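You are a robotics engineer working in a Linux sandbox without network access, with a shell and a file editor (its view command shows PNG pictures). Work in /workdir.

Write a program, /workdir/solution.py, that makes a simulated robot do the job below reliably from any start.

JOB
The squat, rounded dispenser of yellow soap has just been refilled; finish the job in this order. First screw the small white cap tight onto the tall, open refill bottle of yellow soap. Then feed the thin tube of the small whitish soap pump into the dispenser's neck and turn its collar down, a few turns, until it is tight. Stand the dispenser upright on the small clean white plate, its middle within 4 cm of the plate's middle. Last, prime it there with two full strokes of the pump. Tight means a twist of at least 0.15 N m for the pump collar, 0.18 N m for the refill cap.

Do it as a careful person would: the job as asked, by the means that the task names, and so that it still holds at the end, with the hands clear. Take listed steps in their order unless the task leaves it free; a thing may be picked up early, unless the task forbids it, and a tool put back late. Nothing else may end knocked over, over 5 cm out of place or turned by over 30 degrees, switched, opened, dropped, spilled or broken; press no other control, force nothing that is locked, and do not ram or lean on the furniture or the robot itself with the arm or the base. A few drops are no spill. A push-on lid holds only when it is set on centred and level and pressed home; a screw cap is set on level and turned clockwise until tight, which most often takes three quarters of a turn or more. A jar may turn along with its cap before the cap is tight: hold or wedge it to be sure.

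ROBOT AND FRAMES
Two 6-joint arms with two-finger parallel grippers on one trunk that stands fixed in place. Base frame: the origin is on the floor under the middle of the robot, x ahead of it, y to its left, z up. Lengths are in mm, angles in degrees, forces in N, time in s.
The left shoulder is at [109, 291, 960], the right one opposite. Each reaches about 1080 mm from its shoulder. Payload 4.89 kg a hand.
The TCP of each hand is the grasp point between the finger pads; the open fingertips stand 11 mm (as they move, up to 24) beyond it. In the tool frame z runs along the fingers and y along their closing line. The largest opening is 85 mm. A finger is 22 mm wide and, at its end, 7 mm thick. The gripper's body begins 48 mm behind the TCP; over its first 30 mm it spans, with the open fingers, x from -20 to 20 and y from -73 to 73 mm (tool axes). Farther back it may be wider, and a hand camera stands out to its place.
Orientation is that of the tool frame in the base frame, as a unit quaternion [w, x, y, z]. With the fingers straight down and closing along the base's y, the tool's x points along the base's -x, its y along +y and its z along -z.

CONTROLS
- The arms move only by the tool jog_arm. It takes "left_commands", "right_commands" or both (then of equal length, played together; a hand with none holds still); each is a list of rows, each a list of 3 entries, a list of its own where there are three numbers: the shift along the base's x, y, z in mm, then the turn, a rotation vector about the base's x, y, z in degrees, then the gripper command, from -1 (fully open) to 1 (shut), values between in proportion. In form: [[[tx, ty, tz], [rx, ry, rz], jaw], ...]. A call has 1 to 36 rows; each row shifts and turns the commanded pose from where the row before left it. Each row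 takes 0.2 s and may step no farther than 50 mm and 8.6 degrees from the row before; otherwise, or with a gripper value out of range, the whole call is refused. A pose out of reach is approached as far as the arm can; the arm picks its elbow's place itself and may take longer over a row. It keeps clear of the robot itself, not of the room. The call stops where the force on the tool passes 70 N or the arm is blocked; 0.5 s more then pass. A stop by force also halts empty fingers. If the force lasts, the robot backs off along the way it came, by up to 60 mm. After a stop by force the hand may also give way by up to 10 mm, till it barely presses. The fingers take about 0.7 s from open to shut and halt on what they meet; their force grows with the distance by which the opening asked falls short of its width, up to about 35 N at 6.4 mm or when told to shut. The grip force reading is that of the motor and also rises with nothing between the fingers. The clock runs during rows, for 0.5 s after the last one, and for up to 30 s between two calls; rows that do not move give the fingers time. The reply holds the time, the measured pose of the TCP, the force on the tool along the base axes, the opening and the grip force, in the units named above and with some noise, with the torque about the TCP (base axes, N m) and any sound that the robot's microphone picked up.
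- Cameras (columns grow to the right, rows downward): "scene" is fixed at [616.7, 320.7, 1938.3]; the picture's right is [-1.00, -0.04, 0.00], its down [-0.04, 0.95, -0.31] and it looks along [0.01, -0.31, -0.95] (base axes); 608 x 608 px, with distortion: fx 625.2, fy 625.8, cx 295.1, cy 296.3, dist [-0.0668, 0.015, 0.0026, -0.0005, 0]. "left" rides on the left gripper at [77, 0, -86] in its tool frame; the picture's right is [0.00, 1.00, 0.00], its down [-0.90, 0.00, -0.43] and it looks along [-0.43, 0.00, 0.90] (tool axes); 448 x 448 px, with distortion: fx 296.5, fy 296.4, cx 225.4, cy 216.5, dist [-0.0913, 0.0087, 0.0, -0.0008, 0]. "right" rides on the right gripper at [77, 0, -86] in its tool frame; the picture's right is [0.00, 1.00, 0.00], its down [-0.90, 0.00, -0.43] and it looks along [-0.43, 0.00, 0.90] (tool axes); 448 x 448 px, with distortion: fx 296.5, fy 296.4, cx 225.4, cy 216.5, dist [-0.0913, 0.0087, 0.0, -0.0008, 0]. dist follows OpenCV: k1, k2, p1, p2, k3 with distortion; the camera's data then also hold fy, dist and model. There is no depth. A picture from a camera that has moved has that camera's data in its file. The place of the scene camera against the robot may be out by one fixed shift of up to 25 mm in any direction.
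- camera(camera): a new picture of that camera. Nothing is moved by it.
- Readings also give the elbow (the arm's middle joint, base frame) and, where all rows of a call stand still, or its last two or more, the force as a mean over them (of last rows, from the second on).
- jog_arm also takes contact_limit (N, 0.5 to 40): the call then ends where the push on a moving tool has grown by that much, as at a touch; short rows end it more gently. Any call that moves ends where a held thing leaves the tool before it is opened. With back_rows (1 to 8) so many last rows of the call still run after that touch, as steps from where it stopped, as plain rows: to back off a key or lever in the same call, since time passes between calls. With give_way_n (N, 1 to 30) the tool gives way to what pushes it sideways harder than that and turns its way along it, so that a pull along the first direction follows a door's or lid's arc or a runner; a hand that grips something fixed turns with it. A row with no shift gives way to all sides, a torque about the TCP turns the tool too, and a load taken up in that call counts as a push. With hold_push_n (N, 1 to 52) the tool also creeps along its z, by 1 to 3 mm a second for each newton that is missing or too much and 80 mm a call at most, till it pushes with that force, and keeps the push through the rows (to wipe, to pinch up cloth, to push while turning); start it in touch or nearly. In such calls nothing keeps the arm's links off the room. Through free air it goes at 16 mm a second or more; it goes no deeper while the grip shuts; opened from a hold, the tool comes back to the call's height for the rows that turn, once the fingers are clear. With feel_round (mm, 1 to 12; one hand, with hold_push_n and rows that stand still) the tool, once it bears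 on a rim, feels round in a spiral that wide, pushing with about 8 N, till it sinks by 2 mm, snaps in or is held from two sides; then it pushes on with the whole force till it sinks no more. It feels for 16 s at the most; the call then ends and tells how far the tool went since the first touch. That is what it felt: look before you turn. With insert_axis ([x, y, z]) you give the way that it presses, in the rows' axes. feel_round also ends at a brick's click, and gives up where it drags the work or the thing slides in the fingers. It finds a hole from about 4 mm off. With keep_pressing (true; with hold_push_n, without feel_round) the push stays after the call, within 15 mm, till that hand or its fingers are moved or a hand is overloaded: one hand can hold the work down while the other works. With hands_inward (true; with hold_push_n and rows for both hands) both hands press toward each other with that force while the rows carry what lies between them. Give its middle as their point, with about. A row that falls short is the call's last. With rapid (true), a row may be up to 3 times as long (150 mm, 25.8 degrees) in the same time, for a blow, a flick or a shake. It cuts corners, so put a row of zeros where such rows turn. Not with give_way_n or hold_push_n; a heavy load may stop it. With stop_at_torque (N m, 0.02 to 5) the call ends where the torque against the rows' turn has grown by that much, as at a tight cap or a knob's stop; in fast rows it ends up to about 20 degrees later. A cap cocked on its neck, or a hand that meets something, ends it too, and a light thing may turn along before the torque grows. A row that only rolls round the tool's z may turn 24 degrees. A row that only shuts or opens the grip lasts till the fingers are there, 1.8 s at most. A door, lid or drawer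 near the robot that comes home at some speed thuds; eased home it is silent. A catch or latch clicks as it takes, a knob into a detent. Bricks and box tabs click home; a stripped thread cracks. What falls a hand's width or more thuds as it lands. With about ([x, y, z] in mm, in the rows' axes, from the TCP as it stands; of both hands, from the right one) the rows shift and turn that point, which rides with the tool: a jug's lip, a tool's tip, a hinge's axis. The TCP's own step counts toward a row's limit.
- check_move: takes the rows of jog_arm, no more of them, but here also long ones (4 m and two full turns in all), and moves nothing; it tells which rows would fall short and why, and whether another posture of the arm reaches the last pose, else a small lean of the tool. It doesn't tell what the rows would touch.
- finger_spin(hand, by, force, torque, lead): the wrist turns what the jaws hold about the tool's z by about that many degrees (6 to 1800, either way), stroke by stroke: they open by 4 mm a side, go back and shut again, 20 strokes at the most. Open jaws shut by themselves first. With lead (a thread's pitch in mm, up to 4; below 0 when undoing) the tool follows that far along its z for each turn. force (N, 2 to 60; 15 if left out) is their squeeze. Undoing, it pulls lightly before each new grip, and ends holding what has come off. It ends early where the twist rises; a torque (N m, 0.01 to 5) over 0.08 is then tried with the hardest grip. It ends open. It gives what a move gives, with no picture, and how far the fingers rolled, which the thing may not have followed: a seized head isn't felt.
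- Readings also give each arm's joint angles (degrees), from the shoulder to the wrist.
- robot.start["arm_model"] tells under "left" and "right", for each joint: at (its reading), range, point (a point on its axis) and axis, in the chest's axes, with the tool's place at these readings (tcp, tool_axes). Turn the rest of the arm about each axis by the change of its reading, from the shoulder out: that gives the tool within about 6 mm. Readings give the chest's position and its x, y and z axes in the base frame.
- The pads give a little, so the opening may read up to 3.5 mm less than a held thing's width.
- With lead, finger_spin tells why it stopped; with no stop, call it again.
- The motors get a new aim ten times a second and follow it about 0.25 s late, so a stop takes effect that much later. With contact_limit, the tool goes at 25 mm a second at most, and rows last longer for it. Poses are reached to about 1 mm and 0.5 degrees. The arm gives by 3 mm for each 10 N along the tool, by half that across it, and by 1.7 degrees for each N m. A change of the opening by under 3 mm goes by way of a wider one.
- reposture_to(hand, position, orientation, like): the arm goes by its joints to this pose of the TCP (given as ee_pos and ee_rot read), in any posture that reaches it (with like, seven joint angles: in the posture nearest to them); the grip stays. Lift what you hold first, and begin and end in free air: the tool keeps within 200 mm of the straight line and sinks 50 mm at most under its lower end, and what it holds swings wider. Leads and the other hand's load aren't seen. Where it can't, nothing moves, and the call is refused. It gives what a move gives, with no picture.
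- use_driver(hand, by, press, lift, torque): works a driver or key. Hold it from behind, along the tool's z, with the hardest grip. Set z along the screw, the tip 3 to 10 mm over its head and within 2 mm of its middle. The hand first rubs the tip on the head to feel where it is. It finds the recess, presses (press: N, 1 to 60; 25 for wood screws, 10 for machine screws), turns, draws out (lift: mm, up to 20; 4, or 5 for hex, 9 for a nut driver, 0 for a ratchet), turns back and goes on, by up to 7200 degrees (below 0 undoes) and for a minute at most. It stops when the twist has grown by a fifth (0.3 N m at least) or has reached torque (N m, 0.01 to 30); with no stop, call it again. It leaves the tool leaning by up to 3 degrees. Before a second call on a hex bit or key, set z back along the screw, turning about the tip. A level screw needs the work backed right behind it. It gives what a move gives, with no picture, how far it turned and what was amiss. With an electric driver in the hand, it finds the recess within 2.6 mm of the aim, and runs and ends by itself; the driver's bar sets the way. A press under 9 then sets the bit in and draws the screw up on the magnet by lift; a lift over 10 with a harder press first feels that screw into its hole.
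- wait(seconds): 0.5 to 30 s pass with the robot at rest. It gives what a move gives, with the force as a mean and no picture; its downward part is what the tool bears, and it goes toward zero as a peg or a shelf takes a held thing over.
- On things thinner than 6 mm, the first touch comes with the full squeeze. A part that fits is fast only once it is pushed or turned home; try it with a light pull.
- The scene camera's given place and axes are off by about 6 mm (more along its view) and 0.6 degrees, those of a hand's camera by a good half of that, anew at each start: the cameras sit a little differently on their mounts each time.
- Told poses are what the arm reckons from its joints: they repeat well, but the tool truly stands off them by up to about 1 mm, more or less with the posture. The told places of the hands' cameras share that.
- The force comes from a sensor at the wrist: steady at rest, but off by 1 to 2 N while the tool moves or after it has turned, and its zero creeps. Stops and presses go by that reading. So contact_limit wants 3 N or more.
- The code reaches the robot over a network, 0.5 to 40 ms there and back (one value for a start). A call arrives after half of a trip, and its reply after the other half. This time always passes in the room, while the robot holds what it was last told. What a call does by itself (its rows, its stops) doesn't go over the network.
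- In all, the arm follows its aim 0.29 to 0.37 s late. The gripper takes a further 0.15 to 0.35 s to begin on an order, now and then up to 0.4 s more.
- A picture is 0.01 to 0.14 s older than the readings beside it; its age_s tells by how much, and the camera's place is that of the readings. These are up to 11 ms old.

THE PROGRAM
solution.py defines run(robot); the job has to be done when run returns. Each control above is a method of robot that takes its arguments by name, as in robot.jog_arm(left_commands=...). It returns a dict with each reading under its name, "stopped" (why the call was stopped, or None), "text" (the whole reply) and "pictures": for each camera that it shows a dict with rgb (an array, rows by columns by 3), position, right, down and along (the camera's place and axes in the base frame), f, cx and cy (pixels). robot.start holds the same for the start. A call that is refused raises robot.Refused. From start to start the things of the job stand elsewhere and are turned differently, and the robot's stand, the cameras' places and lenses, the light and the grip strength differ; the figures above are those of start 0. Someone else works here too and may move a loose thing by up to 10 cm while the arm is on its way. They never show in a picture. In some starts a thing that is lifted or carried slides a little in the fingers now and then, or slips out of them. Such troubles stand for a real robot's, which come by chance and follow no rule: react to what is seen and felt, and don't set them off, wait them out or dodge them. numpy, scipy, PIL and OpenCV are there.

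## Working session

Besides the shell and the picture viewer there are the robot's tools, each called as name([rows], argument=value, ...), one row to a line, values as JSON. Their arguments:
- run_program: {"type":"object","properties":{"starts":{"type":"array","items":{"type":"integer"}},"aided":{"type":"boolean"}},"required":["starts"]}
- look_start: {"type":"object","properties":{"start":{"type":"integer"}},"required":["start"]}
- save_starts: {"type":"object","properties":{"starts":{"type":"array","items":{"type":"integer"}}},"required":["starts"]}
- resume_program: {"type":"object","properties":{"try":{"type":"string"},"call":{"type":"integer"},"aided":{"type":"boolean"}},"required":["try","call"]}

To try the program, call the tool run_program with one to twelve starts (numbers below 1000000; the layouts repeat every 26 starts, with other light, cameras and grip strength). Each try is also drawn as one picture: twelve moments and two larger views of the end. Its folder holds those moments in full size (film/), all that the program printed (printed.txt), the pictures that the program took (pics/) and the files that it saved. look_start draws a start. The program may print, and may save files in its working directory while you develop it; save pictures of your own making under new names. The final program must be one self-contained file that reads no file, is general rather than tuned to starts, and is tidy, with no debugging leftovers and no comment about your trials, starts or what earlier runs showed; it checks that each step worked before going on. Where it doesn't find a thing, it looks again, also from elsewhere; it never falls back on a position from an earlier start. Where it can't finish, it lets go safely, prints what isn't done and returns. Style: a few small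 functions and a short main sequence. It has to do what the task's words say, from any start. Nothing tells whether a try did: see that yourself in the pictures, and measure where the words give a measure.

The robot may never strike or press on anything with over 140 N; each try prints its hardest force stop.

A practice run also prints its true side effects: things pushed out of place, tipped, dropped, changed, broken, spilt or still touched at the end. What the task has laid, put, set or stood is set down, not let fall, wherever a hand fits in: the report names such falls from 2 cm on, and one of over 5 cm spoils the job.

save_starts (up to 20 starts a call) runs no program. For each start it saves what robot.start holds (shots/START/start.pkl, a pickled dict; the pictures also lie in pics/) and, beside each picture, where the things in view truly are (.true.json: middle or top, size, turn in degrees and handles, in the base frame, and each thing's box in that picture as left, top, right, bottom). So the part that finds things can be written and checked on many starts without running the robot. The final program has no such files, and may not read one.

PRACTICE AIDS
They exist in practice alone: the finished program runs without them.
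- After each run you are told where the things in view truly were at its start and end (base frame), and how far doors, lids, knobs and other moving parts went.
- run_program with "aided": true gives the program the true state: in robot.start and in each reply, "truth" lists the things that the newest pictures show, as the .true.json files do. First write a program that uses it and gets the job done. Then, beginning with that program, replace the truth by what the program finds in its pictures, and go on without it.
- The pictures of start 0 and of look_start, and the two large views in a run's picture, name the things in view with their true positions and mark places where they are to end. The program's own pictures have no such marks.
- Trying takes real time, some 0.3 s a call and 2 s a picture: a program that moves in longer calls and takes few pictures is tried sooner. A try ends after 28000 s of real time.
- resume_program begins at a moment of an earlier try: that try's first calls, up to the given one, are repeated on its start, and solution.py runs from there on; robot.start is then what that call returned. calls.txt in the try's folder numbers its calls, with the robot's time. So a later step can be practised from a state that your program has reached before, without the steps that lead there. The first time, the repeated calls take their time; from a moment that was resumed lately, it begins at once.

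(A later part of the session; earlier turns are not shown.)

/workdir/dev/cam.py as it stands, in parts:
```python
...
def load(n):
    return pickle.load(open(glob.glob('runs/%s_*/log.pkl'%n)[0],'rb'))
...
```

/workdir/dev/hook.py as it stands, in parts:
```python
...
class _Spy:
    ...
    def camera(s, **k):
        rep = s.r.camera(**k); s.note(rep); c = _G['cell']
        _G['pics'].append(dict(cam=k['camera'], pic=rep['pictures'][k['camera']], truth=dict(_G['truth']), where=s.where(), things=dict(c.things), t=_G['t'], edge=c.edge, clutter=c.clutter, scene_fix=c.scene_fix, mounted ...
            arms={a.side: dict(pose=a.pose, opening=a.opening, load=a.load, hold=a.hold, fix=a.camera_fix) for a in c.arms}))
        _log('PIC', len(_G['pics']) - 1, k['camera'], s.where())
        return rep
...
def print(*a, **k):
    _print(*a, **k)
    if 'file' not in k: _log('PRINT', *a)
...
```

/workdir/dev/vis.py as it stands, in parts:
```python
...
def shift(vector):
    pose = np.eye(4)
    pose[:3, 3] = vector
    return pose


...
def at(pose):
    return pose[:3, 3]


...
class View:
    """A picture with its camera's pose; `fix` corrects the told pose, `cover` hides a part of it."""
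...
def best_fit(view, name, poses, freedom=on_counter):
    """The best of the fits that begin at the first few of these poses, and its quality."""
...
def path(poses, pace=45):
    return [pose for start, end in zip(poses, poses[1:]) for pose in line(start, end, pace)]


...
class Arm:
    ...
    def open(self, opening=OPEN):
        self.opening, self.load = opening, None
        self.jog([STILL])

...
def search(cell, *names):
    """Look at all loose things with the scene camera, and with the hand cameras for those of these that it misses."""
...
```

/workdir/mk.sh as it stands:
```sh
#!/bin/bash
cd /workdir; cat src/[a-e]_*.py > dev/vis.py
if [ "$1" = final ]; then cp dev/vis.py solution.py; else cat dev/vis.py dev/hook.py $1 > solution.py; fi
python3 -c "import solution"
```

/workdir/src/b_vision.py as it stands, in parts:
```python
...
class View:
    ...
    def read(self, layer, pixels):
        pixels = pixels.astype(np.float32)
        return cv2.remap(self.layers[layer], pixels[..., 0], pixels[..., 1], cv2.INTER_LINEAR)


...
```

```bash
cd /workdir && python3 - <<'E'
import cv2, numpy as np
d='runs/031_start4003/pics/'
ims=[cv2.imread(d+n+'.png') for n in ('037_right','042_right','048_right','070_right')]
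cv2.imwrite('v/a.png',np.vstack([np.hstack(ims[:2]),np.hstack(ims[2:])]))
E
cat dev/hook.py; ls runs/031_start4003/film
```

```text
# ================= development hooks =================
import pickle, time as _time, traceback as _tb
np.set_printoptions(precision=1, suppress=True, linewidth=200)
_NAMES = {'bottle': 'soap refill bottle', 'dispenser': 'soap dispenser', 'cap': 'refill cap', 'pump': 'soap pump', 'plate': 'side plate'}
_G = {'truth': {}, 'pics': [], 'cell': None, 't': 0, 'f': None}
def _log(*a):
    print('%6.1f' % _G['t'], *a, file=_G['f'], flush=True)
def _true(name):
    t = _G['truth'].get(_NAMES.get(name))
    if not t: return None
    if name == 'pump':
        return np.array(t['handles'][0]) + 44 * np.array(t['axis'])
    if name == 'plate': return np.array([*t.get('top', t.get('centre'))[:2], 900.])
    return np.array([*t['centre'][:2], t['foot_top_z'][0]])
def _tinfo(name):
    t = _G['truth'].get(_NAMES.get(name)) or {}
    return {k: t[k] for k in ('yaw', 'tilt', 'axis', 'now') if k in t}
class _Spy:
    def __init__(s, r):
        s.r = r; s.start = r.start; s.Refused = r.Refused; s.note(r.start)
    def note(s, rep):
        for t in rep.get('truth') or []: _G['truth'][t['name']] = t
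        _G['t'] = rep.get('t', _G['t'])
    def where(s):
        return '>'.join(f.name for f in _tb.extract_stack()[:-2] if f.name not in ('run', 'attempt', 'jog', 'w', '<module>', 'view') and 'solution' in f.filename)
    def camera(s, **k):
        rep = s.r.camera(**k); s.note(rep); c = _G['cell']
        _G['pics'].append(dict(cam=k['camera'], pic=rep['pictures'][k['camera']], truth=dict(_G['truth']), where=s.where(), things=dict(c.things), t=_G['t'], edge=c.edge, clutter=c.clutter, scene_fix=c.scene_fix, mounted=dict(c.mounted),
            arms={a.side: dict(pose=a.pose, opening=a.opening, load=a.load, hold=a.hold, fix=a.camera_fix) for a in c.arms}))
        _log('PIC', len(_G['pics']) - 1, k['camera'], s.where())
        return rep
    def jog_arm(s, **k):
        rep = s.r.jog_arm(**k); s.note(rep); h = 'left' if 'left_commands' in k else 'right'
        a = _G['cell'].arms[h == 'right']; ex = ''
        if a.load and _true(a.load) is not None:
            P = Arm(None, rep, h).pose; ex = '%s err %s %s' % (a.load, at(P @ a.hold) - _true(a.load), list(_tinfo(a.load).values()))
        snd = [l for l in rep['text'].split('\n') if not l.startswith(('left_', 'right_', 'chest', 't:')) and 'joints allow' not in l and 'stopped in' not in l and not l.startswith('truth')]
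        _log(h[0], s.where(), len(k[h + '_commands']), rep[h + '_ee_pos'], 'F', rep[h + '_ft_force'], 'Mz', rep[h + '_moment'][2], 'w', rep[h + '_width'], 'j7', rep[h + '_joint angles'][-1], ex, (rep['stopped'] or '')[:110], str(snd)[:200] if snd else '')
        return rep
    def __getattr__(s, n): return getattr(s.r, n)
def _wrap(name, after):
    f = globals()[name]
    def w(*a, **k):
        t = _time.process_time(); r = f(*a, **k); after(r, _time.process_time() - t, *a, **k); return r
    globals()[name] = w
def _after_find(r, dt, view, name, *a, **k):
    tr = _true(name)
    _log('   find', name, None if r is None else (at(r), int(bearing(r[:3, 2 if name == 'pump' else 0])), 'q%.2f' % fit(view, SHAPES[name], r, on_counter(SHAPES[name], r))[1]), '' if r is None or tr is None else 'err %s' % (at(r) - tr), _tinfo(name) or '')
_wrap('find', _after_find)
_wrap('solve_fix', lambda r, dt, m, *a: _log('   fix', at(r), turn_between(np.eye(4), r).round(2).tolist(), len(m(r)), 'res %.2f' % np.median(abs(m(r)))))
_wrap('map_counter', lambda r, dt, c: _log('   edge', c.edge, len(c.clutter)))
_wrap('find_mouth', lambda r, dt, v, n, p: _log('   mouth', None if r is None else at(r - p)))
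for _n in ('find_held_cap', 'find_held_pump'): _wrap(_n, lambda r, dt, v, p: _log('   in hand', 'q%.2f' % r[1], (at(r[0] - p), turn_between(p, r[0]))))
_wrap('soap_level', lambda r, dt, *a: _log('   level', r))
_cf = confirm
def confirm(cell, view, name, tol):
    p, q = best_fit(view, name, [cell.things[name]]); _log('   confirm', name, 'q%.2f' % q, 'd%.1f' % norm(at(p - cell.things[name])), tol)
    return _cf(cell, view, name, tol)
_ci = Cell.__init__
def _init(s, r): _G['cell'] = s; _ci(s, r)
Cell.__init__ = _init
_ti = Trouble.__init__
_run = run
_print = print
def print(*a, **k):
    _print(*a, **k)
    if 'file' not in k: _log('PRINT', *a)
def run(robot):
    _G['f'] = open('trace.txt', 'w')
    try:
        _run(_Spy(robot))
    finally:
        _print('sim time', _G['t']); _G['f'].close()
        pickle.dump(_G['pics'], open('log.pkl', 'wb'))
00_0s.png
01_29s.png
02_37s.png
03_53s.png
04_65s.png
05_86s.png
06_99s.png
07_116s.png
08_124s.png
09_140s.png
10_156s.png
11_187s.png
```

View /workdir/v/a.png

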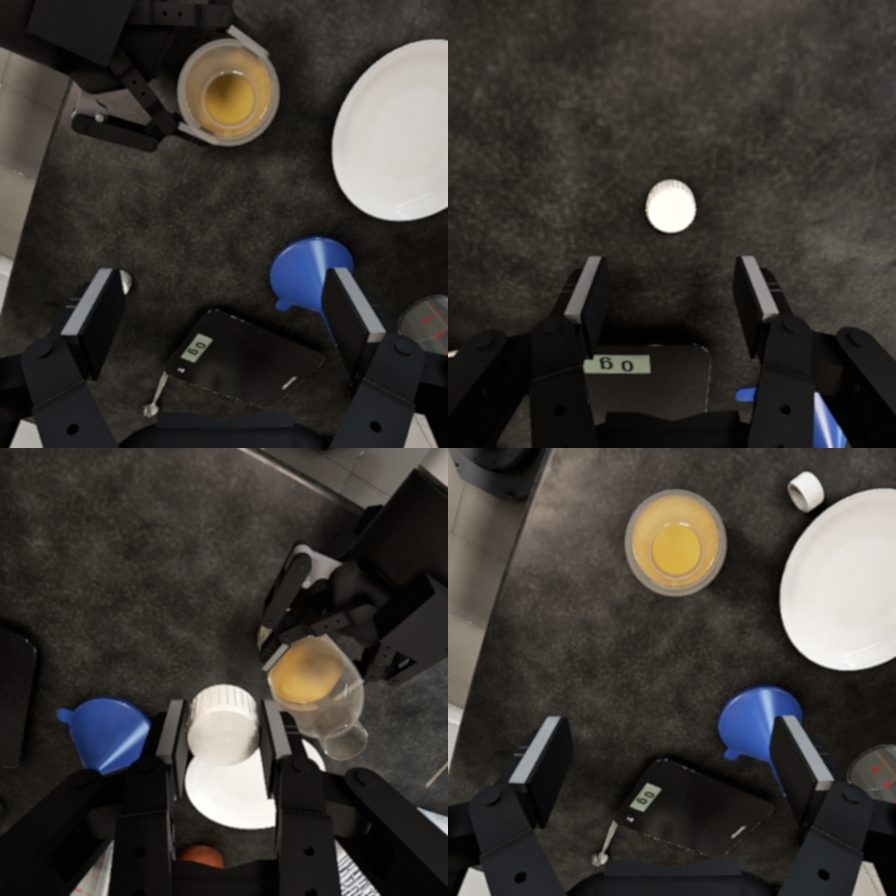

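```bash
cd /workdir && cat > solution.py <<'E'
def run(robot):
    s=robot.start
    print({k:s[k] for k in s if k.startswith('right_') and 'joint' not in k}, s.get('stopped'))
    print([l for l in s['text'].split('\n') if not l.startswith(('left_', 'right_', 'chest', 'truth'))])
    r=robot.camera(camera='right')
    print([t for t in r.get('truth',[]) if 'refill' in t['name']])
E
cp solution.py dev/peek.py
```

```text
(no output)
```

resume_program(try="031_start4003", call=41, aided=true)

```text
start 4003: the program ran to its end; ended at 63 s after 1 calls; force stops 0; side effects: soap refill is still touched; soap refill/cap is still touched; picture: runs/032_start4003/film.png
truly, at the start (base frame, mm): soap refill bottle middle [685.0, -11.0, 993.0], turned 66.0 degrees; soap dispenser middle [566.0, 255.0, 965.0], turned -1.0 degrees; side plate top [893.0, 56.0, 906.0], turned 88.0 degrees; soap pump middle [653.0, 301.0, 912.0], slid to -0.0 (shut 0.0, open 11.0); refill cap middle [680.0, -300.0, 909.0], turned -90.0 degrees
truly, at the end (base frame, mm): soap refill bottle middle [685.0, -10.0, 993.0], turned 66.0 degrees; soap dispenser middle [566.0, 255.0, 965.0], turned -1.0 degrees; side plate top [893.0, 56.0, 906.0], turned 88.0 degrees; soap pump middle [653.0, 301.0, 912.0], slid to -0.0 (shut 0.0, open 11.0); refill cap middle [683.0, -91.0, 1115.0], turned -65.0 degrees; side plate middle [893.0, 56.0, 910.0], turned 88.0 degrees; dishwasher start button middle [557.0, 12.0, 771.0], slid to -0.0 (shut 0.0, open 2.0); funnel middle [905.0, -165.0, 962.0], turned -90.0 degrees; pump collar middle [735.0, 308.0, 914.0], turned -89.0 degrees; dishwasher program dial middle [548.0, 292.0, 777.0], turned to 0.0 degrees (shut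 0.0, open 240.0); kitchen scale tare button middle [829.0, -405.0, 919.0], slid to -0.0 (shut 0.0, open 2.0); kitchen scale middle [915.0, -350.0, 909.0], turned -90.0 degrees; dishwasher power button middle [557.0, 352.0, 771.0], slid to -0.0 (shut 0.0, open 2.0)
truly, parts that move: soap pump slides from 0 (shut) to 11 (open) mm: -0 at the start, -0 to -0 on the way, -0 at the end; dishwasher program dial turns from 0 (shut) to 240 (open) degrees: 0 at the start, 0 to 0 on the way, 0 at the end; dishwasher power button slides from 0 (shut) to 2 (open) mm: -0 at the start, -0 to -0 on the way, -0 at the end; dishwasher start button slides from 0 (shut) to 2 (open) mm: -0 at the start, -0 to -0 on the way, -0 at the end; kitchen scale tare button slides from 0 (shut) to 2 (open) mm: -0 at the start, -0 to -0 on the way, -0 at the end; top right drawer unit drawer slides from 0 (shut) to 575 (open) mm: 0 at the start, 0 to 0 on the way, 0 at the end; kettle switch turns from 0 (shut) to 14 (open) degrees: 0 at the start, 0 to 0 on the way, 0 at the end; second right drawer unit drawer slides from 0 (shut) to 575 (open) mm: 0 at the start, 0 to 0 on the way, 0 at the end
{'right_ee_pos': [682.5, -91.1, 1132.4], 'right_ee_rot': [0.0, -0.215, 0.977, -0.002], 'right_ft_force': [-1.2, 0.2, -0.1], 'right_mean force': [-0.68, 0.47, 0.19], 'right_moment': [-0.04, -0.19, -0.03], 'right_width': 32.7, 'right_finger_force': 42.7, 'right_elbow': [250.9, -355.0, 1334.0]} None
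['t: 63.4', "right joints allow a turn about the tool's z of: [180.0, -160.0]"]
[{'name': 'soap refill bottle', 'centre': [685.0, -10.0, 993.0], 'size': [67.0, 66.0, 186.0], 'yaw': 66.0, 'tilt': 0, 'foot_top_z': [900.0, 1086.0]}, {'name': 'refill cap', 'centre': [683.0, -91.0, 1115.0], 'size': [33.0, 33.0, 18.0], 'yaw': -65.0, 'tilt': 0, 'foot_top_z': [1106.0, 1124.0]}]
```

resume_program(try="031_start4003", call=44, aided=true)

```text
start 4003: the program ran to its end; ended at 68 s after 1 calls; force stops 0; side effects: soap refill is still touched; soap refill/cap is still touched; picture: runs/033_start4003/film.png
truly, at the start (base frame, mm): soap refill bottle middle [685.0, -11.0, 993.0], turned 66.0 degrees; soap dispenser middle [566.0, 255.0, 965.0], turned -1.0 degrees; side plate top [893.0, 56.0, 906.0], turned 88.0 degrees; soap pump middle [653.0, 301.0, 912.0], slid to -0.0 (shut 0.0, open 11.0); refill cap middle [680.0, -300.0, 909.0], turned -90.0 degrees
truly, at the end (base frame, mm): soap refill bottle middle [685.0, -10.0, 993.0], turned 66.0 degrees; soap dispenser middle [566.0, 255.0, 965.0], turned -1.0 degrees; side plate top [893.0, 56.0, 906.0], turned 88.0 degrees; soap pump middle [653.0, 301.0, 912.0], slid to -0.0 (shut 0.0, open 11.0); refill cap middle [681.0, -12.0, 1095.0], turned -65.0 degrees; side plate middle [893.0, 56.0, 910.0], turned 88.0 degrees; funnel middle [905.0, -165.0, 962.0], turned -90.0 degrees; pump collar middle [735.0, 308.0, 914.0], turned -89.0 degrees; kitchen scale middle [915.0, -350.0, 909.0], turned -90.0 degrees; kitchen scale tare button middle [829.0, -405.0, 919.0], slid to -0.0 (shut 0.0, open 2.0)
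truly, parts that move: soap pump slides from 0 (shut) to 11 (open) mm: -0 at the start, -0 to -0 on the way, -0 at the end; kitchen scale tare button slides from 0 (shut) to 2 (open) mm: -0 at the start, -0 to -0 on the way, -0 at the end
{'right_ee_pos': [680.0, -12.3, 1112.4], 'right_ee_rot': [0.0, -0.215, 0.977, -0.003], 'right_ft_force': [0.1, 0.2, 0.4], 'right_moment': [-0.02, 0.0, 0.01], 'right_width': 32.7, 'right_finger_force': 42.5, 'right_elbow': [279.1, -318.9, 1310.0]} stopped in row 9 (right hand): the force on the tool changed by as much as was asked; the commanded pose now lies on the row's line, as far along as the tool got
['t: 67.6', "right joints allow a turn about the tool's z of: [170.0, -170.0]", "stopped in row 9 (right hand): the force on the tool changed by as much as was asked; the commanded pose now lies on the row's line, as far along as the tool got"]
[{'name': 'soap refill bottle', 'centre': [685.0, -10.0, 993.0], 'size': [67.0, 66.0, 186.0], 'yaw': 66.0, 'tilt': 0, 'foot_top_z': [900.0, 1086.0]}, {'name': 'refill cap', 'centre': [681.0, -12.0, 1095.0], 'size': [33.0, 33.0, 18.0], 'yaw': -65.0, 'tilt': 0, 'foot_top_z': [1086.0, 1104.0]}]
```

```bash
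cd /workdir && ./mk.sh && python3 - <<'E'
import sys; sys.path.insert(0,'dev')
from vis import *
import json
np.set_printoptions(precision=1,suppress=True)
d='runs/031_start4003/pics/048_right'
j=json.load(open(d+'.json')); j['rgb']=cv2.imread(d+'.png')[:,:,::-1]
v=View(j); true=shift((683,-91,1106))
p,q=best_fit(v,'cap',[true],lambda *_: 2*np.eye(6)[:3]); print(at(p-true),q)
E
for r in 026 027 028; do grep -h -B1 "in hand" runs/${r}_*/trace.txt | grep "in hand q[01].00" | grep -E "array\(\[-?0\., +-?0\., +-?0\.\]\)\)$" | cut -c1-70; done | head -50
```

```text
[  6.6   1.8 -11.2] 0.7560975609756098
  68.2    in hand q0.00 (array([ 3.8,  1.5, -4.6]), array([0., 0., 0.]
  97.2    in hand q0.00 (array([11.8, -3. , -8.8]), array([0., 0., 0.]
  98.5    in hand q0.00 (array([ 34. ,  -8.9, -14. ]), array([0., 0., 
 100.3    in hand q0.00 (array([ 5. , -2.2, -1.2]), array([0., 0., 0.]
  69.1    in hand q0.00 (array([ 5.7, -1.3, -3.5]), array([0., 0., 0.]
  71.7    in hand q0.00 (array([ 6.7, -0.7, -4.1]), array([0., 0., 0.]
  73.1    in hand q0.00 (array([ 6.7, -1. , -4.2]), array([0., 0., 0.]
  63.7    in hand q1.00 (array([ 1.3, -0.5, -2.2]), array([0., 0., 0.]
  83.3    in hand q1.00 (array([ 0.4, -1.2,  1.1]), array([0., 0., 0.]
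  70.9    in hand q1.00 (array([-0.4, -0.4,  0.8]), array([0., 0., 0.]
  69.2    in hand q0.00 (array([-2.4,  1.3,  1.1]), array([0., 0., 0.]
  70.5    in hand q0.00 (array([-2.8,  1. ,  1.2]), array([0., 0., 0.]
  72.3    in hand q0.00 (array([ 0.9,  1.1, -1.6]), array([0., 0., 0.]
  64.8    in hand q1.00 (array([ 1.2, -0.1, -0.8]), array([0., 0., 0.]
  64.3    in hand q1.00 (array([ 1.1,  0.2, -0.8]), array([0., 0., 0.]
  69.3    in hand q1.00 (array([ 1.9,  0.4, -1.9]), array([0., 0., 0.]
  65.2    in hand q1.00 (array([0.2, 1. , 0.1]), array([0., 0., 0.]))
 178.9    in hand q1.00 (array([ 0.9,  0.5, -1.6]), array([0., 0., 0.]
  66.8    in hand q1.00 (array([ 1. ,  1.4, -1.1]), array([0., 0., 0.]
  63.8    in hand q1.00 (array([ 1.4, -0.1,  1.6]), array([0., 0., 0.]
```

```bash
cd /workdir && python3 - <<'E'
import glob,re,numpy as np
rows=[]
for f in sorted(glob.glob('runs/0[12]*/trace.txt')):
    L=open(f).read().split('\n')
    a=[l for l in L if 'inspect_load' in l and 'cap err' in l]
    b=[l for l in L if 'seat_part' in l and 'cap err' in l]
    if a and b:
        g=lambda l: re.search(r'cap err (\[.*?\]) (\[.*?\])',l).groups()
        print(f[5:-10].replace('start',''), *g(a[0]), '->', *g(b[0]), len(b))
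E
```

```text
015_0 [-0.   0.2  0.2] [-71.0, 1] -> [ 0.4 -1.5  0.1] [-71.0, 0] 3
015_13 [ 1.   0.4 -0.7] [-114.0, 0] -> [0.5 1.3 0.5] [-114.0, 0] 2
015_24 [ 0.6 -0.6 -0.2] [-80.0, 0] -> [ 2.2  1.1 -1.2] [-80.0, 0] 3
015_7 [0.1 1.  0.5] [-80.0, 1] -> [ 1.4 -1.  -0.4] [-80.0, 0] 3
016_7 [-0.4  0.2  0.3] [-81.0, 1] -> [-0.6 -0.1  1.4] [-81.0, 12] 3
018_24 [ 0.5 -0.8 -0.6] [-90.0, 0] -> [ 1.9 -0.4 -0.4] [-152.0, 0] 6
019_7 [ 0.2  0.6 -0.2] [-80.0, 0] -> [ 1.5  0.5 -1.1] [-64.0, 0] 3
020_1 [ 0.8  0.3 -4.9] [-66.0, 0] -> [1.2 1.1 0.1] [-66.0, 0] 2
020_10 [ 0.  -0.4  0.4] [-70.0, 1] -> [ 0.7  0.2 -2.1] [-70.0, 1] 2
020_16 [ 0.2  0.9 -0.4] [-140.0, 1] -> [ 0.4  1.1 -0.9] [-140.0, 0] 2
020_17 [0.7 0.3 0.3] [-75.0, 0] -> [ 1.7 -0.4 -1.9] [-75.0, 0] 3
020_18 [0.2 1.6 0.6] [-80.0, 1] -> [ 2.   1.3 -1.9] [-80.0, 0] 3
020_19 [-0.3 -0.2  0.4] [-90.0, 1] -> [-0.2  0.6  0.5] [-90.0, 0] 2
020_20 [-1.8 -0.1  0.4] [-75.0, 0] -> [ 0.2  0.1 -1.4] [-75.0, 1] 2
020_21 [ 1.1 -0.   0.5] [180.0, 1] -> [ 2.6  0.2 -1.6] [180.0, 0] 3
020_22 [-0.5  0.5  0.3] [-80.0, 0] -> [ 0.   0.1 -0.9] [-80.0, 0] 2
020_23 [-0.  -0.1 -0.6] [-134.0, 1] -> [-0.2 -0.1 -0.7] [-134.0, 1] 3
020_5 [ 0.1  0.6 -0.7] [180.0, 1] -> [ 2.3  0.5 -1. ] [180.0, 0] 3
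020_6 [ 0.4 -0.3 -0.4] [-80.0, 0] -> [ 0.6 -0.  -0.5] [-80.0, 0] 2
021_1025 [ 1.   0.7 -5.8] [-64.0, 0] -> [ 1.9  0.8 -1.9] [-64.0, 0] 2
021_1026 [ 1.8  0.4 -1.6] [-160.0, 2] -> [ 28.8   2.1 -19.9] [-160.0, 1] 9
021_1027 [ 1.1 -0.1 -0.3] [-114.0, 1] -> [ 2.5 -0.2 -1. ] [-114.0, 1] 3
021_1028 [-1.1  0.2 -0.4] [0.0, 1] -> [-1.4 -0.1 -0.2] [0.0, 0] 3
021_1029 [-1.2 -0.1 -2.1] [-88.0, 0] -> [ 1.4  0.5 -2.4] [-88.0, 1] 3
021_1030 [ 1.2  0.6 -0.2] [-140.0, 0] -> [0.9 0.8 0.2] [-140.0, 0] 3
021_1031 [ 1.2 -0.4  0.2] [-75.0, 0] -> [ 2.7 -0.4 -1.5] [-75.0, 0] 2
021_1032 [-1.  -0.5 -0.9] [-98.0, 0] -> [ 0.9 -0.6 -0.8] [-98.0, 0] 3
021_1033 [-0.3 -0.5  0.2] [-90.0, 0] -> [ 1.3 -0.5 -1.8] [-90.0, 0] 3
021_1034 [-1.3 -0.4  0. ] [-75.0, 1] -> [-0.9 -0.5 -0.5] [-75.0, 0] 2
021_1035 [ 0.3  0.1 -1.1] [165.0, 0] -> [0.6 0.4 0.6] [165.0, 0] 3
021_1039 [-0.5 -0.6  0.1] [-65.0, 1] -> [-0.1 -0.  -0.7] [-65.0, 1] 2
023_1026 [-0.3  0.  -0.4] [-160.0, 0] -> [ 2.1 -0.2 -1.4] [-160.0, 0] 2
023_1028 [-1.3  0.7 -0.2] [0.0, 0] -> [-1.   0.2 -0. ] [0.0, 0] 3
023_1030 [0.4 0.2 0. ] [-139.0, 0] -> [ 0.8  1.1 -0.8] [-139.0, 0] 3
023_1034 [-0.8  0.  -0.5] [-74.0, 0] -> [ 0.8  0.5 -0.9] [-74.0, 1] 3
023_2002 [-0.6  0.3 -0.3] [-70.0, 0] -> [ 0.7  1.  -1.5] [-70.0, 0] 3
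023_2004 [-0.3  0.2  0.1] [-99.0, 0] -> [ 0.7 -0.2 -1.7] [-99.0, 0] 3
023_2005 [ 0.5 -0.4 -0.5] [-121.0, 1] -> [ 0.2 -0.3  0.6] [-120.0, 0] 3
023_2006 [-0.4 -0.2  0.1] [35.0, 0] -> [ 0.1 -0.2  0. ] [35.0, 0] 3
023_2008 [0.8 0.6 0.3] [-80.0, 0] -> [ 2.2  0.5 -1.1] [-80.0, 0] 3
023_2010 [-0.1  0.4  0.3] [-70.0, 1] -> [ 0.9 -0.2 -0.9] [-70.0, 0] 3
023_2011 [-0.2 -0.3  0.5] [-81.0, 1] -> [ 0.6 -0.4 -2. ] [-81.0, 1] 2
023_2014 [0.5 0.5 0.1] [-160.0, 1] -> [-0.4  0.5 -0.2] [-161.0, 0] 3
024_16 [-1.   0.3  0.2] [-140.0, 0] -> [ 0.8  0.9 -1.3] [-140.0, 0] 3
024_17 [ 0.4  0.2 -0.3] [-75.0, 0] -> [ 8.1  1.5 -1.6] [-75.0, 0] 5
024_7 [-0.6 -0.2 -0.1] [-62.0, 1] -> [ 0.4  0.5 -1.3] [-12.0, 1] 3
026_3004 [0.1 0.4 0.4] [0.0, 1] -> [ 0.1  0.3 -0.1] [1.0, 0] 2
027_1039 [-0.1 -0.6  0.3] [-65.0, 0] -> [-0.1  0.2 -0.7] [-65.0, 0] 2
027_20 [-0.9 -0.1  0. ] [-75.0, 0] -> [-0.1  0.6 -1.2] [-75.0, 0] 3
027_2010 [-0.3  0.  -0.1] [-70.0, 0] -> [ 1.7  0.2 -0.6] [-70.0, 0] 3
027_22 [0.2 0.4 0. ] [-80.0, 0] -> [-0.3  0.9 -0.2] [-80.0, 0] 3
027_3004 [ 2.  -0.4  0.4] [0.0, 5] -> [ 2.3 -0.5  0.3] [0.0, 5] 3
027_3012 [-1.2 -0.1 -0.6] [-80.0, 0] -> [ 0.2  0.4 -1.8] [-80.0, 0] 2
027_3013 [-1.   0.9 -0.1] [-115.0, 0] -> [-0.5  0.3  0.4] [-115.0, 0] 3
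027_3014 [-0.8 -0.3 -0. ] [-80.0, 1] -> [ 0.8 -0.1 -0.5] [-80.0, 1] 3
027_3015 [ 1.   0.3 -0.2] [-65.0, 0] -> [ 1.8  0.5 -1.2] [-65.0, 0] 3
027_3016 [1.3 0.1 0.5] [-70.0, 0] -> [ 1.7 -0.2 -1.1] [-70.0, 0] 3
027_3017 [0.6 0.5 0.1] [-81.0, 0] -> [0.7 0.8 0.4] [-81.0, 0] 2
027_3018 [-1.5 -0.2  0.5] [-100.0, 1] -> [ 0.  -1.  -1.9] [-100.0, 0] 2
028_3018 [-1.2  0.1 -0.1] [-100.0, 1] -> [ 0.3 -1.  -2. ] [-100.0, 1] 2
028_3019 [0.3 0.1 0.5] [-120.0, 0] -> [-0.9 -0.4  1.3] [-120.0, 0] 3
028_3020 [ 0.2 -0.5 -0.6] [35.0, 0] -> [ 0.3 -0.4  0.3] [35.0, 0] 2
028_3021 [ 1.6  0.8 -0.3] [162.0, 1] -> [ 1.9  0.9 -0.6] [162.0, 1] 3
028_3022 [ 1.5 -0.4  0.4] [-80.0, 0] -> [ 2.  -0.  -0.6] [-80.0, 0] 3
028_3023 [ 1.   0.2 -0.2] [-79.0, 1] -> [ 1.3  0.4 -0.6] [-79.0, 0] 3
028_3024 [-1.1 -0.6 -0.3] [-70.0, 0] -> [ 0.5  0.1 -1.6] [-70.0, 0] 2
028_3025 [ 0.5  0.4 -0.2] [-80.0, 0] -> [ 1.2  0.6 -0. ] [-80.0, 0] 3
028_3026 [1.3 0.2 0.1] [150.0, 0] -> [ 2.9  0.9 -2.7] [150.0, 0] 2
028_3027 [ 0.7  0.5 -0.3] [-80.0, 1] -> [ 2.   0.6 -1.2] [-80.0, 0] 3
028_3029 [ 1.2  0.1 -4.1] [-115.0, 0] -> [ 2.6 -0.3 -1.6] [-115.0, 1] 3
```

```bash
cd /workdir && grep -h "feel_in 3 " runs/0[12]*/trace.txt | sed -E 's/.*(cap|pump) err (\[[^]]*\]) \[.*\]  (\[.*)/\1 \3/' | sed -E 's/[0-9]+(\.[0-9]+)?/N/g' | cut -c1-260 | sort | uniq -c | sort -rn | head -20; grep -h "seat_part" runs/024_start17/trace.txt runs/028_start3029/trace.txt runs/016_start7/trace.txt| grep "cap err" | cut -c1-7,40-330
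```

```text
      2 cap ['the right tool went since the first touch: [N, -N, N]']
      2 cap ['the right tool went since the first touch: [-N, -N, N]']
      2  N l fit_pump>close_vessel>set_on>seat_part>feel_in N [N, N, N] F [N, N, N] Mz -N w N jN N pump err [-N -N -N] [[N, N, -N], -N] stopped in row N (left hand): it sank and bears again, or is held from two sides; the commanded pose is now th ['the left tool went 
      2  N l fit_pump>close_vessel>set_on>seat_part>feel_in N [N, N, N] F [N, -N, N] Mz -N w N jN N pump err [-N -N -N] [[N, N, -N], -N] stopped in row N (left hand): it sank and bears again, or is held from two sides; the commanded pose is now th ['the left tool went
      1 pump ['the left tool went since the first touch: [N, N, -N]']
      1 pump ['the left tool went since the first touch: [-N, -N, N]']
      1 pump ['the left tool went since the first touch: [-N, -N, -N]']
      1 cap ['the right tool went since the first touch: [N, N, N]']
      1 cap ['the right tool went since the first touch: [-N, N, -N]']
      1  N r cap_bottle>close_vessel>set_on>seat_part>feel_in N [N, -N, N] F [-N, N, N] Mz N w N jN N cap err [ N  N.  -N. ] [N, N] stopped in row N (right hand): it sank and bears again, or is held from two sides; the commanded pose is now t ['the right tool went sin
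      1  N r _run>cap_bottle>close_vessel>set_on>seat_part>feel_in N [N, -N, N] F [N, N, N] Mz N w N jN N cap err [ N  N -N. ] [-N, N] stopped in row N (right hand): it sank and bears again, or is held from two sides; the commanded pose is now t ['the right tool went 
      1  N l fit_pump>close_vessel>set_on>seat_part>feel_in N [N, N, N] F [N, N, N] Mz N w N jN N pump err [-N -N -N] [[N, N, -N], -N] stopped in row N (left hand): it sank and bears again, or is held from two sides; the commanded pose is now th ['the left tool went s
      1  N l fit_pump>close_vessel>set_on>seat_part>feel_in N [N, N, N] F [N, N, N] Mz N w N jN N pump err [-N -N -N] [[N, -N, -N], -N] stopped in row N (left hand): it sank and bears again, or is held from two sides; the commanded pose is now th ['the left tool went 
      1  N l fit_pump>close_vessel>set_on>seat_part>feel_in N [N, N, N] F [N, N, N] Mz N w N jN N pump err [ N  N -N] [[N, -N, -N], -N] stopped in row N (left hand): it sank and bears again, or is held from two sides; the commanded pose is now th ['the left tool went 
      1  N l fit_pump>close_vessel>set_on>seat_part>feel_in N [N, N, N] F [N, N, -N] Mz -N w N jN N pump err [ N -N -N] [[N, N, -N], -N] stopped in row N (left hand): it sank and bears again, or is held from two sides; the commanded pose is now th ['the left tool went
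      1  N l fit_pump>close_vessel>set_on>seat_part>feel_in N [N, N, N] F [N, -N, N] Mz N w N jN N pump err [-N.  -N -N] [[N, N, -N], -N] stopped in row N (left hand): it sank and bears again, or is held from two sides; the commanded pose is now th ['the left tool wen
      1  N l fit_pump>close_vessel>set_on>seat_part>feel_in N [N, N, N] F [N, -N, N] Mz N w N jN N pump err [-N -N -N] [[N, N, -N], -N] stopped in row N (left hand): it sank and bears again, or is held from two sides; the commanded pose is now th ['the left tool went 
      1  N l fit_pump>close_vessel>set_on>seat_part>feel_in N [N, N, N] F [N, -N, N] Mz -N w N jN N pump err [-N -N -N] [[N, -N, -N], -N] stopped in row N (left hand): it sank and bears again, or is held from two sides; the commanded pose is now th ['the left tool wen
      1  N l fit_pump>close_vessel>set_on>seat_part>feel_in N [N, N, N] F [N, -N, N] Mz -N w N jN N pump err [-N -N -N. ] [[N, N, -N], -N] stopped in row N (left hand): it sank and bears again, or is held from two sides; the commanded pose is now th ['the left tool we
      1  N l fit_pump>close_vessel>set_on>seat_part>feel_in N [N, N, N] F [N, -N, N] Mz -N w N jN N pump err [-N  N.  -N] [[N, -N, -N], -N] stopped in row N (left hand): it sank and bears again, or is held from two sides; the commanded pose is now th ['the left tool w
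  65.4 et_on>seat_part>_move>move 6 [575.3, -190.1, 1134.7] F [-0.2, -0.4, -0.2] Mz 0.01 w 32.0 j7 10.1 cap err [ 8.1  1.5 -1.6] [-75.0, 0]  
  67.5 et_on>seat_part>feel_in>_move>move 11 [575.9, -190.9, 1112.3] F [-0.3, 0.2, 1.1] Mz 0.01 w 32.0 j7 10.0 cap err [ 8.7  1.7 -2. ] [-75.0, 0] stopped in row 8 (right hand): the force on the tool changed by as much as was asked; the commanded pose now l 
  84.7 et_on>seat_part>feel_in 3 [573.1, -190.5, 1111.9] F [-0.7, -1.5, 4.2] Mz -0.02 w 32.0 j7 11.3 cap err [ 8.1  1.9 -2.3] [-76.0, 0]  ['the right tool went since the first touch: [-2.5, 0.5, -0.1]']
 101.5 et_on>seat_part>feel_in 3 [578.9, -191.9, 1112.0] F [0.2, 1.6, 4.5] Mz 0.01 w 32.0 j7 9.7 cap err [ 7.8  1.7 -2.3] [-75.0, 0]  ['the right tool went since the first touch: [5.7, -1.3, 0.1]']
 113.9 et_on>seat_part>feel_in 3 [583.6, -189.3, 1100.3] F [0.2, 0.5, 0.5] Mz 0.01 w 32.0 j7 9.8 cap err [ 8.3  1.3 -2. ] [-75.0, 0] stopped in row 3 (right hand): it sank and bears again, or is held from two sides; the commanded pose is now t ['the right tool went since the first touch: [4.8, 2.5
  65.5 >seat_part>move 5 [517.7, -291.0, 1129.9] F [-1.2, -0.3, -0.4] Mz 0.02 w 31.9 j7 9.5 cap err [ 2.6 -0.3 -1.6] [-115.0, 1]  
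  67.6 >seat_part>feel_in>move 11 [518.0, -291.6, 1108.3] F [0.6, 0.8, 0.6] Mz 0.0 w 31.9 j7 9.6 cap err [ 1.6 -1.  -2.2] [-115.0, 0] stopped in row 8 (right hand): the force on the tool changed by as much as was asked; the commanded pose now l 
  84.3 >seat_part>feel_in 3 [518.3, -288.3, 1097.5] F [0.7, 0.8, 0.6] Mz -0.01 w 31.9 j7 9.7 cap err [ 1.9 -0.5 -2. ] [-115.0, 0] stopped in row 3 (right hand): it sank and bears again, or is held from two sides; the commanded pose is now t ['the right tool went since the first touch: [0.4, 3.2, 0
  66.5 et_on>seat_part>_move>move 7 [659.6, -67.7, 1134.1] F [0.1, -0.3, -0.2] Mz 0.01 w 32.8 j7 10.2 cap err [-0.6 -0.1  1.4] [-81.0, 12]  
  68.4 et_on>seat_part>_move>move 11 [659.4, -68.7, 1114.7] F [0.6, -0.3, 1.7] Mz 0.03 w 32.8 j7 10.2 cap err [ 0.4 -0.1  2. ] [-81.0, 12] stopped in row 7 (right hand): the force on the tool changed by as much as was asked; the commanded pose now l 
  73.3 et_on>seat_part 3 [658.4, -67.3, 1102.8] F [0.7, 0.5, 1.4] Mz -0.02 w 32.8 j7 10.3 cap err [0.4 0.3 1.1] [-81.0, 12] stopped in row 3 (right hand): it sank and bears again, or is held from two sides; the commanded pose is now t ['the right tool went since the first touch: [-0.8, 1.0, -11.8]
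```

```bash
cd /workdir && cat dev/faults.py dev/x5.py; ls dev
```

```text
# ---- fault injection (practice only)
_F = []
def _due(k):
    if _F and _F[0][0] == k: f = _F.pop(0); _log('FAULT', f); return f
def _raw(arm, poses, jaws):
    poses = [arm.pose] + poses
    rows = [[list(map(float, at(b) - at(a))), list(map(float, turn_between(a, b))), j] for a, b, j in zip(poses, poses[1:], jaws)]
    arm.readings.update(arm.robot.jog_arm(**{arm.side + '_commands': rows}))
def _letgo(arm, shut=True):
    _raw(arm, [arm.pose] * 4, [1 - 2 * (arm.opening + 20) / OPEN] * 4)
    if shut: _raw(arm, [arm.pose] * 5, [1] * 5)
_il = inspect_load
def inspect_load(cell, arm, near):
    f = _due('drop ' + arm.load)
    if f:
        up = shift(f[1] * Z) @ arm.pose
        arm.move(up); P = line(arm.pose, near, 30)[:f[2]]
        _raw(arm, P, [1] * (len(P) - 3) + [-1] * 3); _raw(arm, [arm.pose] * 5, [1] * 5); arm.move(arm.pose)
    _il(cell, arm, near)
    f = _due('dropat ' + arm.load)
    if f: _letgo(arm); arm.move(arm.pose)
    f = _due('tilt ' + arm.load)
    if f: arm.hold = turn_about(apply(arm.hold, 14 * Z), f[1] * Y) @ arm.hold
    f = _due('off ' + arm.load)
    if f: arm.hold = arm.hold @ shift(f[1])
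_mv = Arm.move
def _move(arm, *w, **k):
    if k.get('pace') == 4.5:
        f = _due('slipin ' + arm.load)
        if f:
            _mv(arm, shift(f[1]) @ w[-1], pace=5, contact_limit=4); _letgo(arm, False); _raw(arm, line(arm.pose, arm.pose @ shift(-60 * Z), 15), [-.5] * 9); _raw(arm, [arm.pose] * 5, [1] * 5); _mv(arm, arm.pose)
    return _mv(arm, *w, **k)
Arm.move = _move
_w = watch
def watch(cell):
    for arm in cell.arms:
        if arm.load == 'dispenser' and 'follow' in [f.name for f in _tb.extract_stack()]:
            f = _due('rim')
            if f and f[1]: _raw(arm, [arm.pose] * 4, [1 - 2 * 54 / OPEN] * 4); _raw(arm, [arm.pose] * 5, [1] * 5)
    _w(cell)
_at = attempt
def attempt(c, s, tries=9): return _at(c, s, tries)
_r0 = _run
def _run(robot):
    _F.extend(_PLAN.get(int(_true('dispenser')[1]), [])); _r0(robot)

_PLAN = {122: [], 186: [('drop cap', 0, 4)], 177: [('dropat cap',)], 100: [('dropat cap',), ('dropat cap',)], 206: [('drop cap', 10, 4)], 295: [('dropat cap',)]}
V0.pkl
b1.py
b10.pkl
b10.py
b11.py
b2.py
b3.py
b4.py
b5.py
b6.py
b7.py
b8.py
b9.py
base.py
cam.py
e1.py
e2.py
e3.py
e4.py
e5.py
e6.py
e7.py
e8.py
ed.py
fake.py
falsecaps.pkl
faults.py
final_025.py
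final_031.py
hook.py
inhand.pkl
kin.py
m40.py
mont.py
mv.py
ov.py
peek.py
pv.py
sf.py
sm.py
src_021
src_023
src_024
src_030
t1.py
t10.py
t11.py
t12.py
t13.py
t14.py
t15.py
t16.py
t17.py
t18.py
t19.py
t2.py
t20.py
t21.py
t22.py
t23.py
t24.py
t25.py
t26.py
t27.py
t28.py
t29.py
t3.py
t4.py
t40.py
t41.py
t42.py
t5.py
t6.py
t7.py
t8.py
t9.py
vis.py
x1.py
x2.py
x3.py
x4.py
x5.py
```

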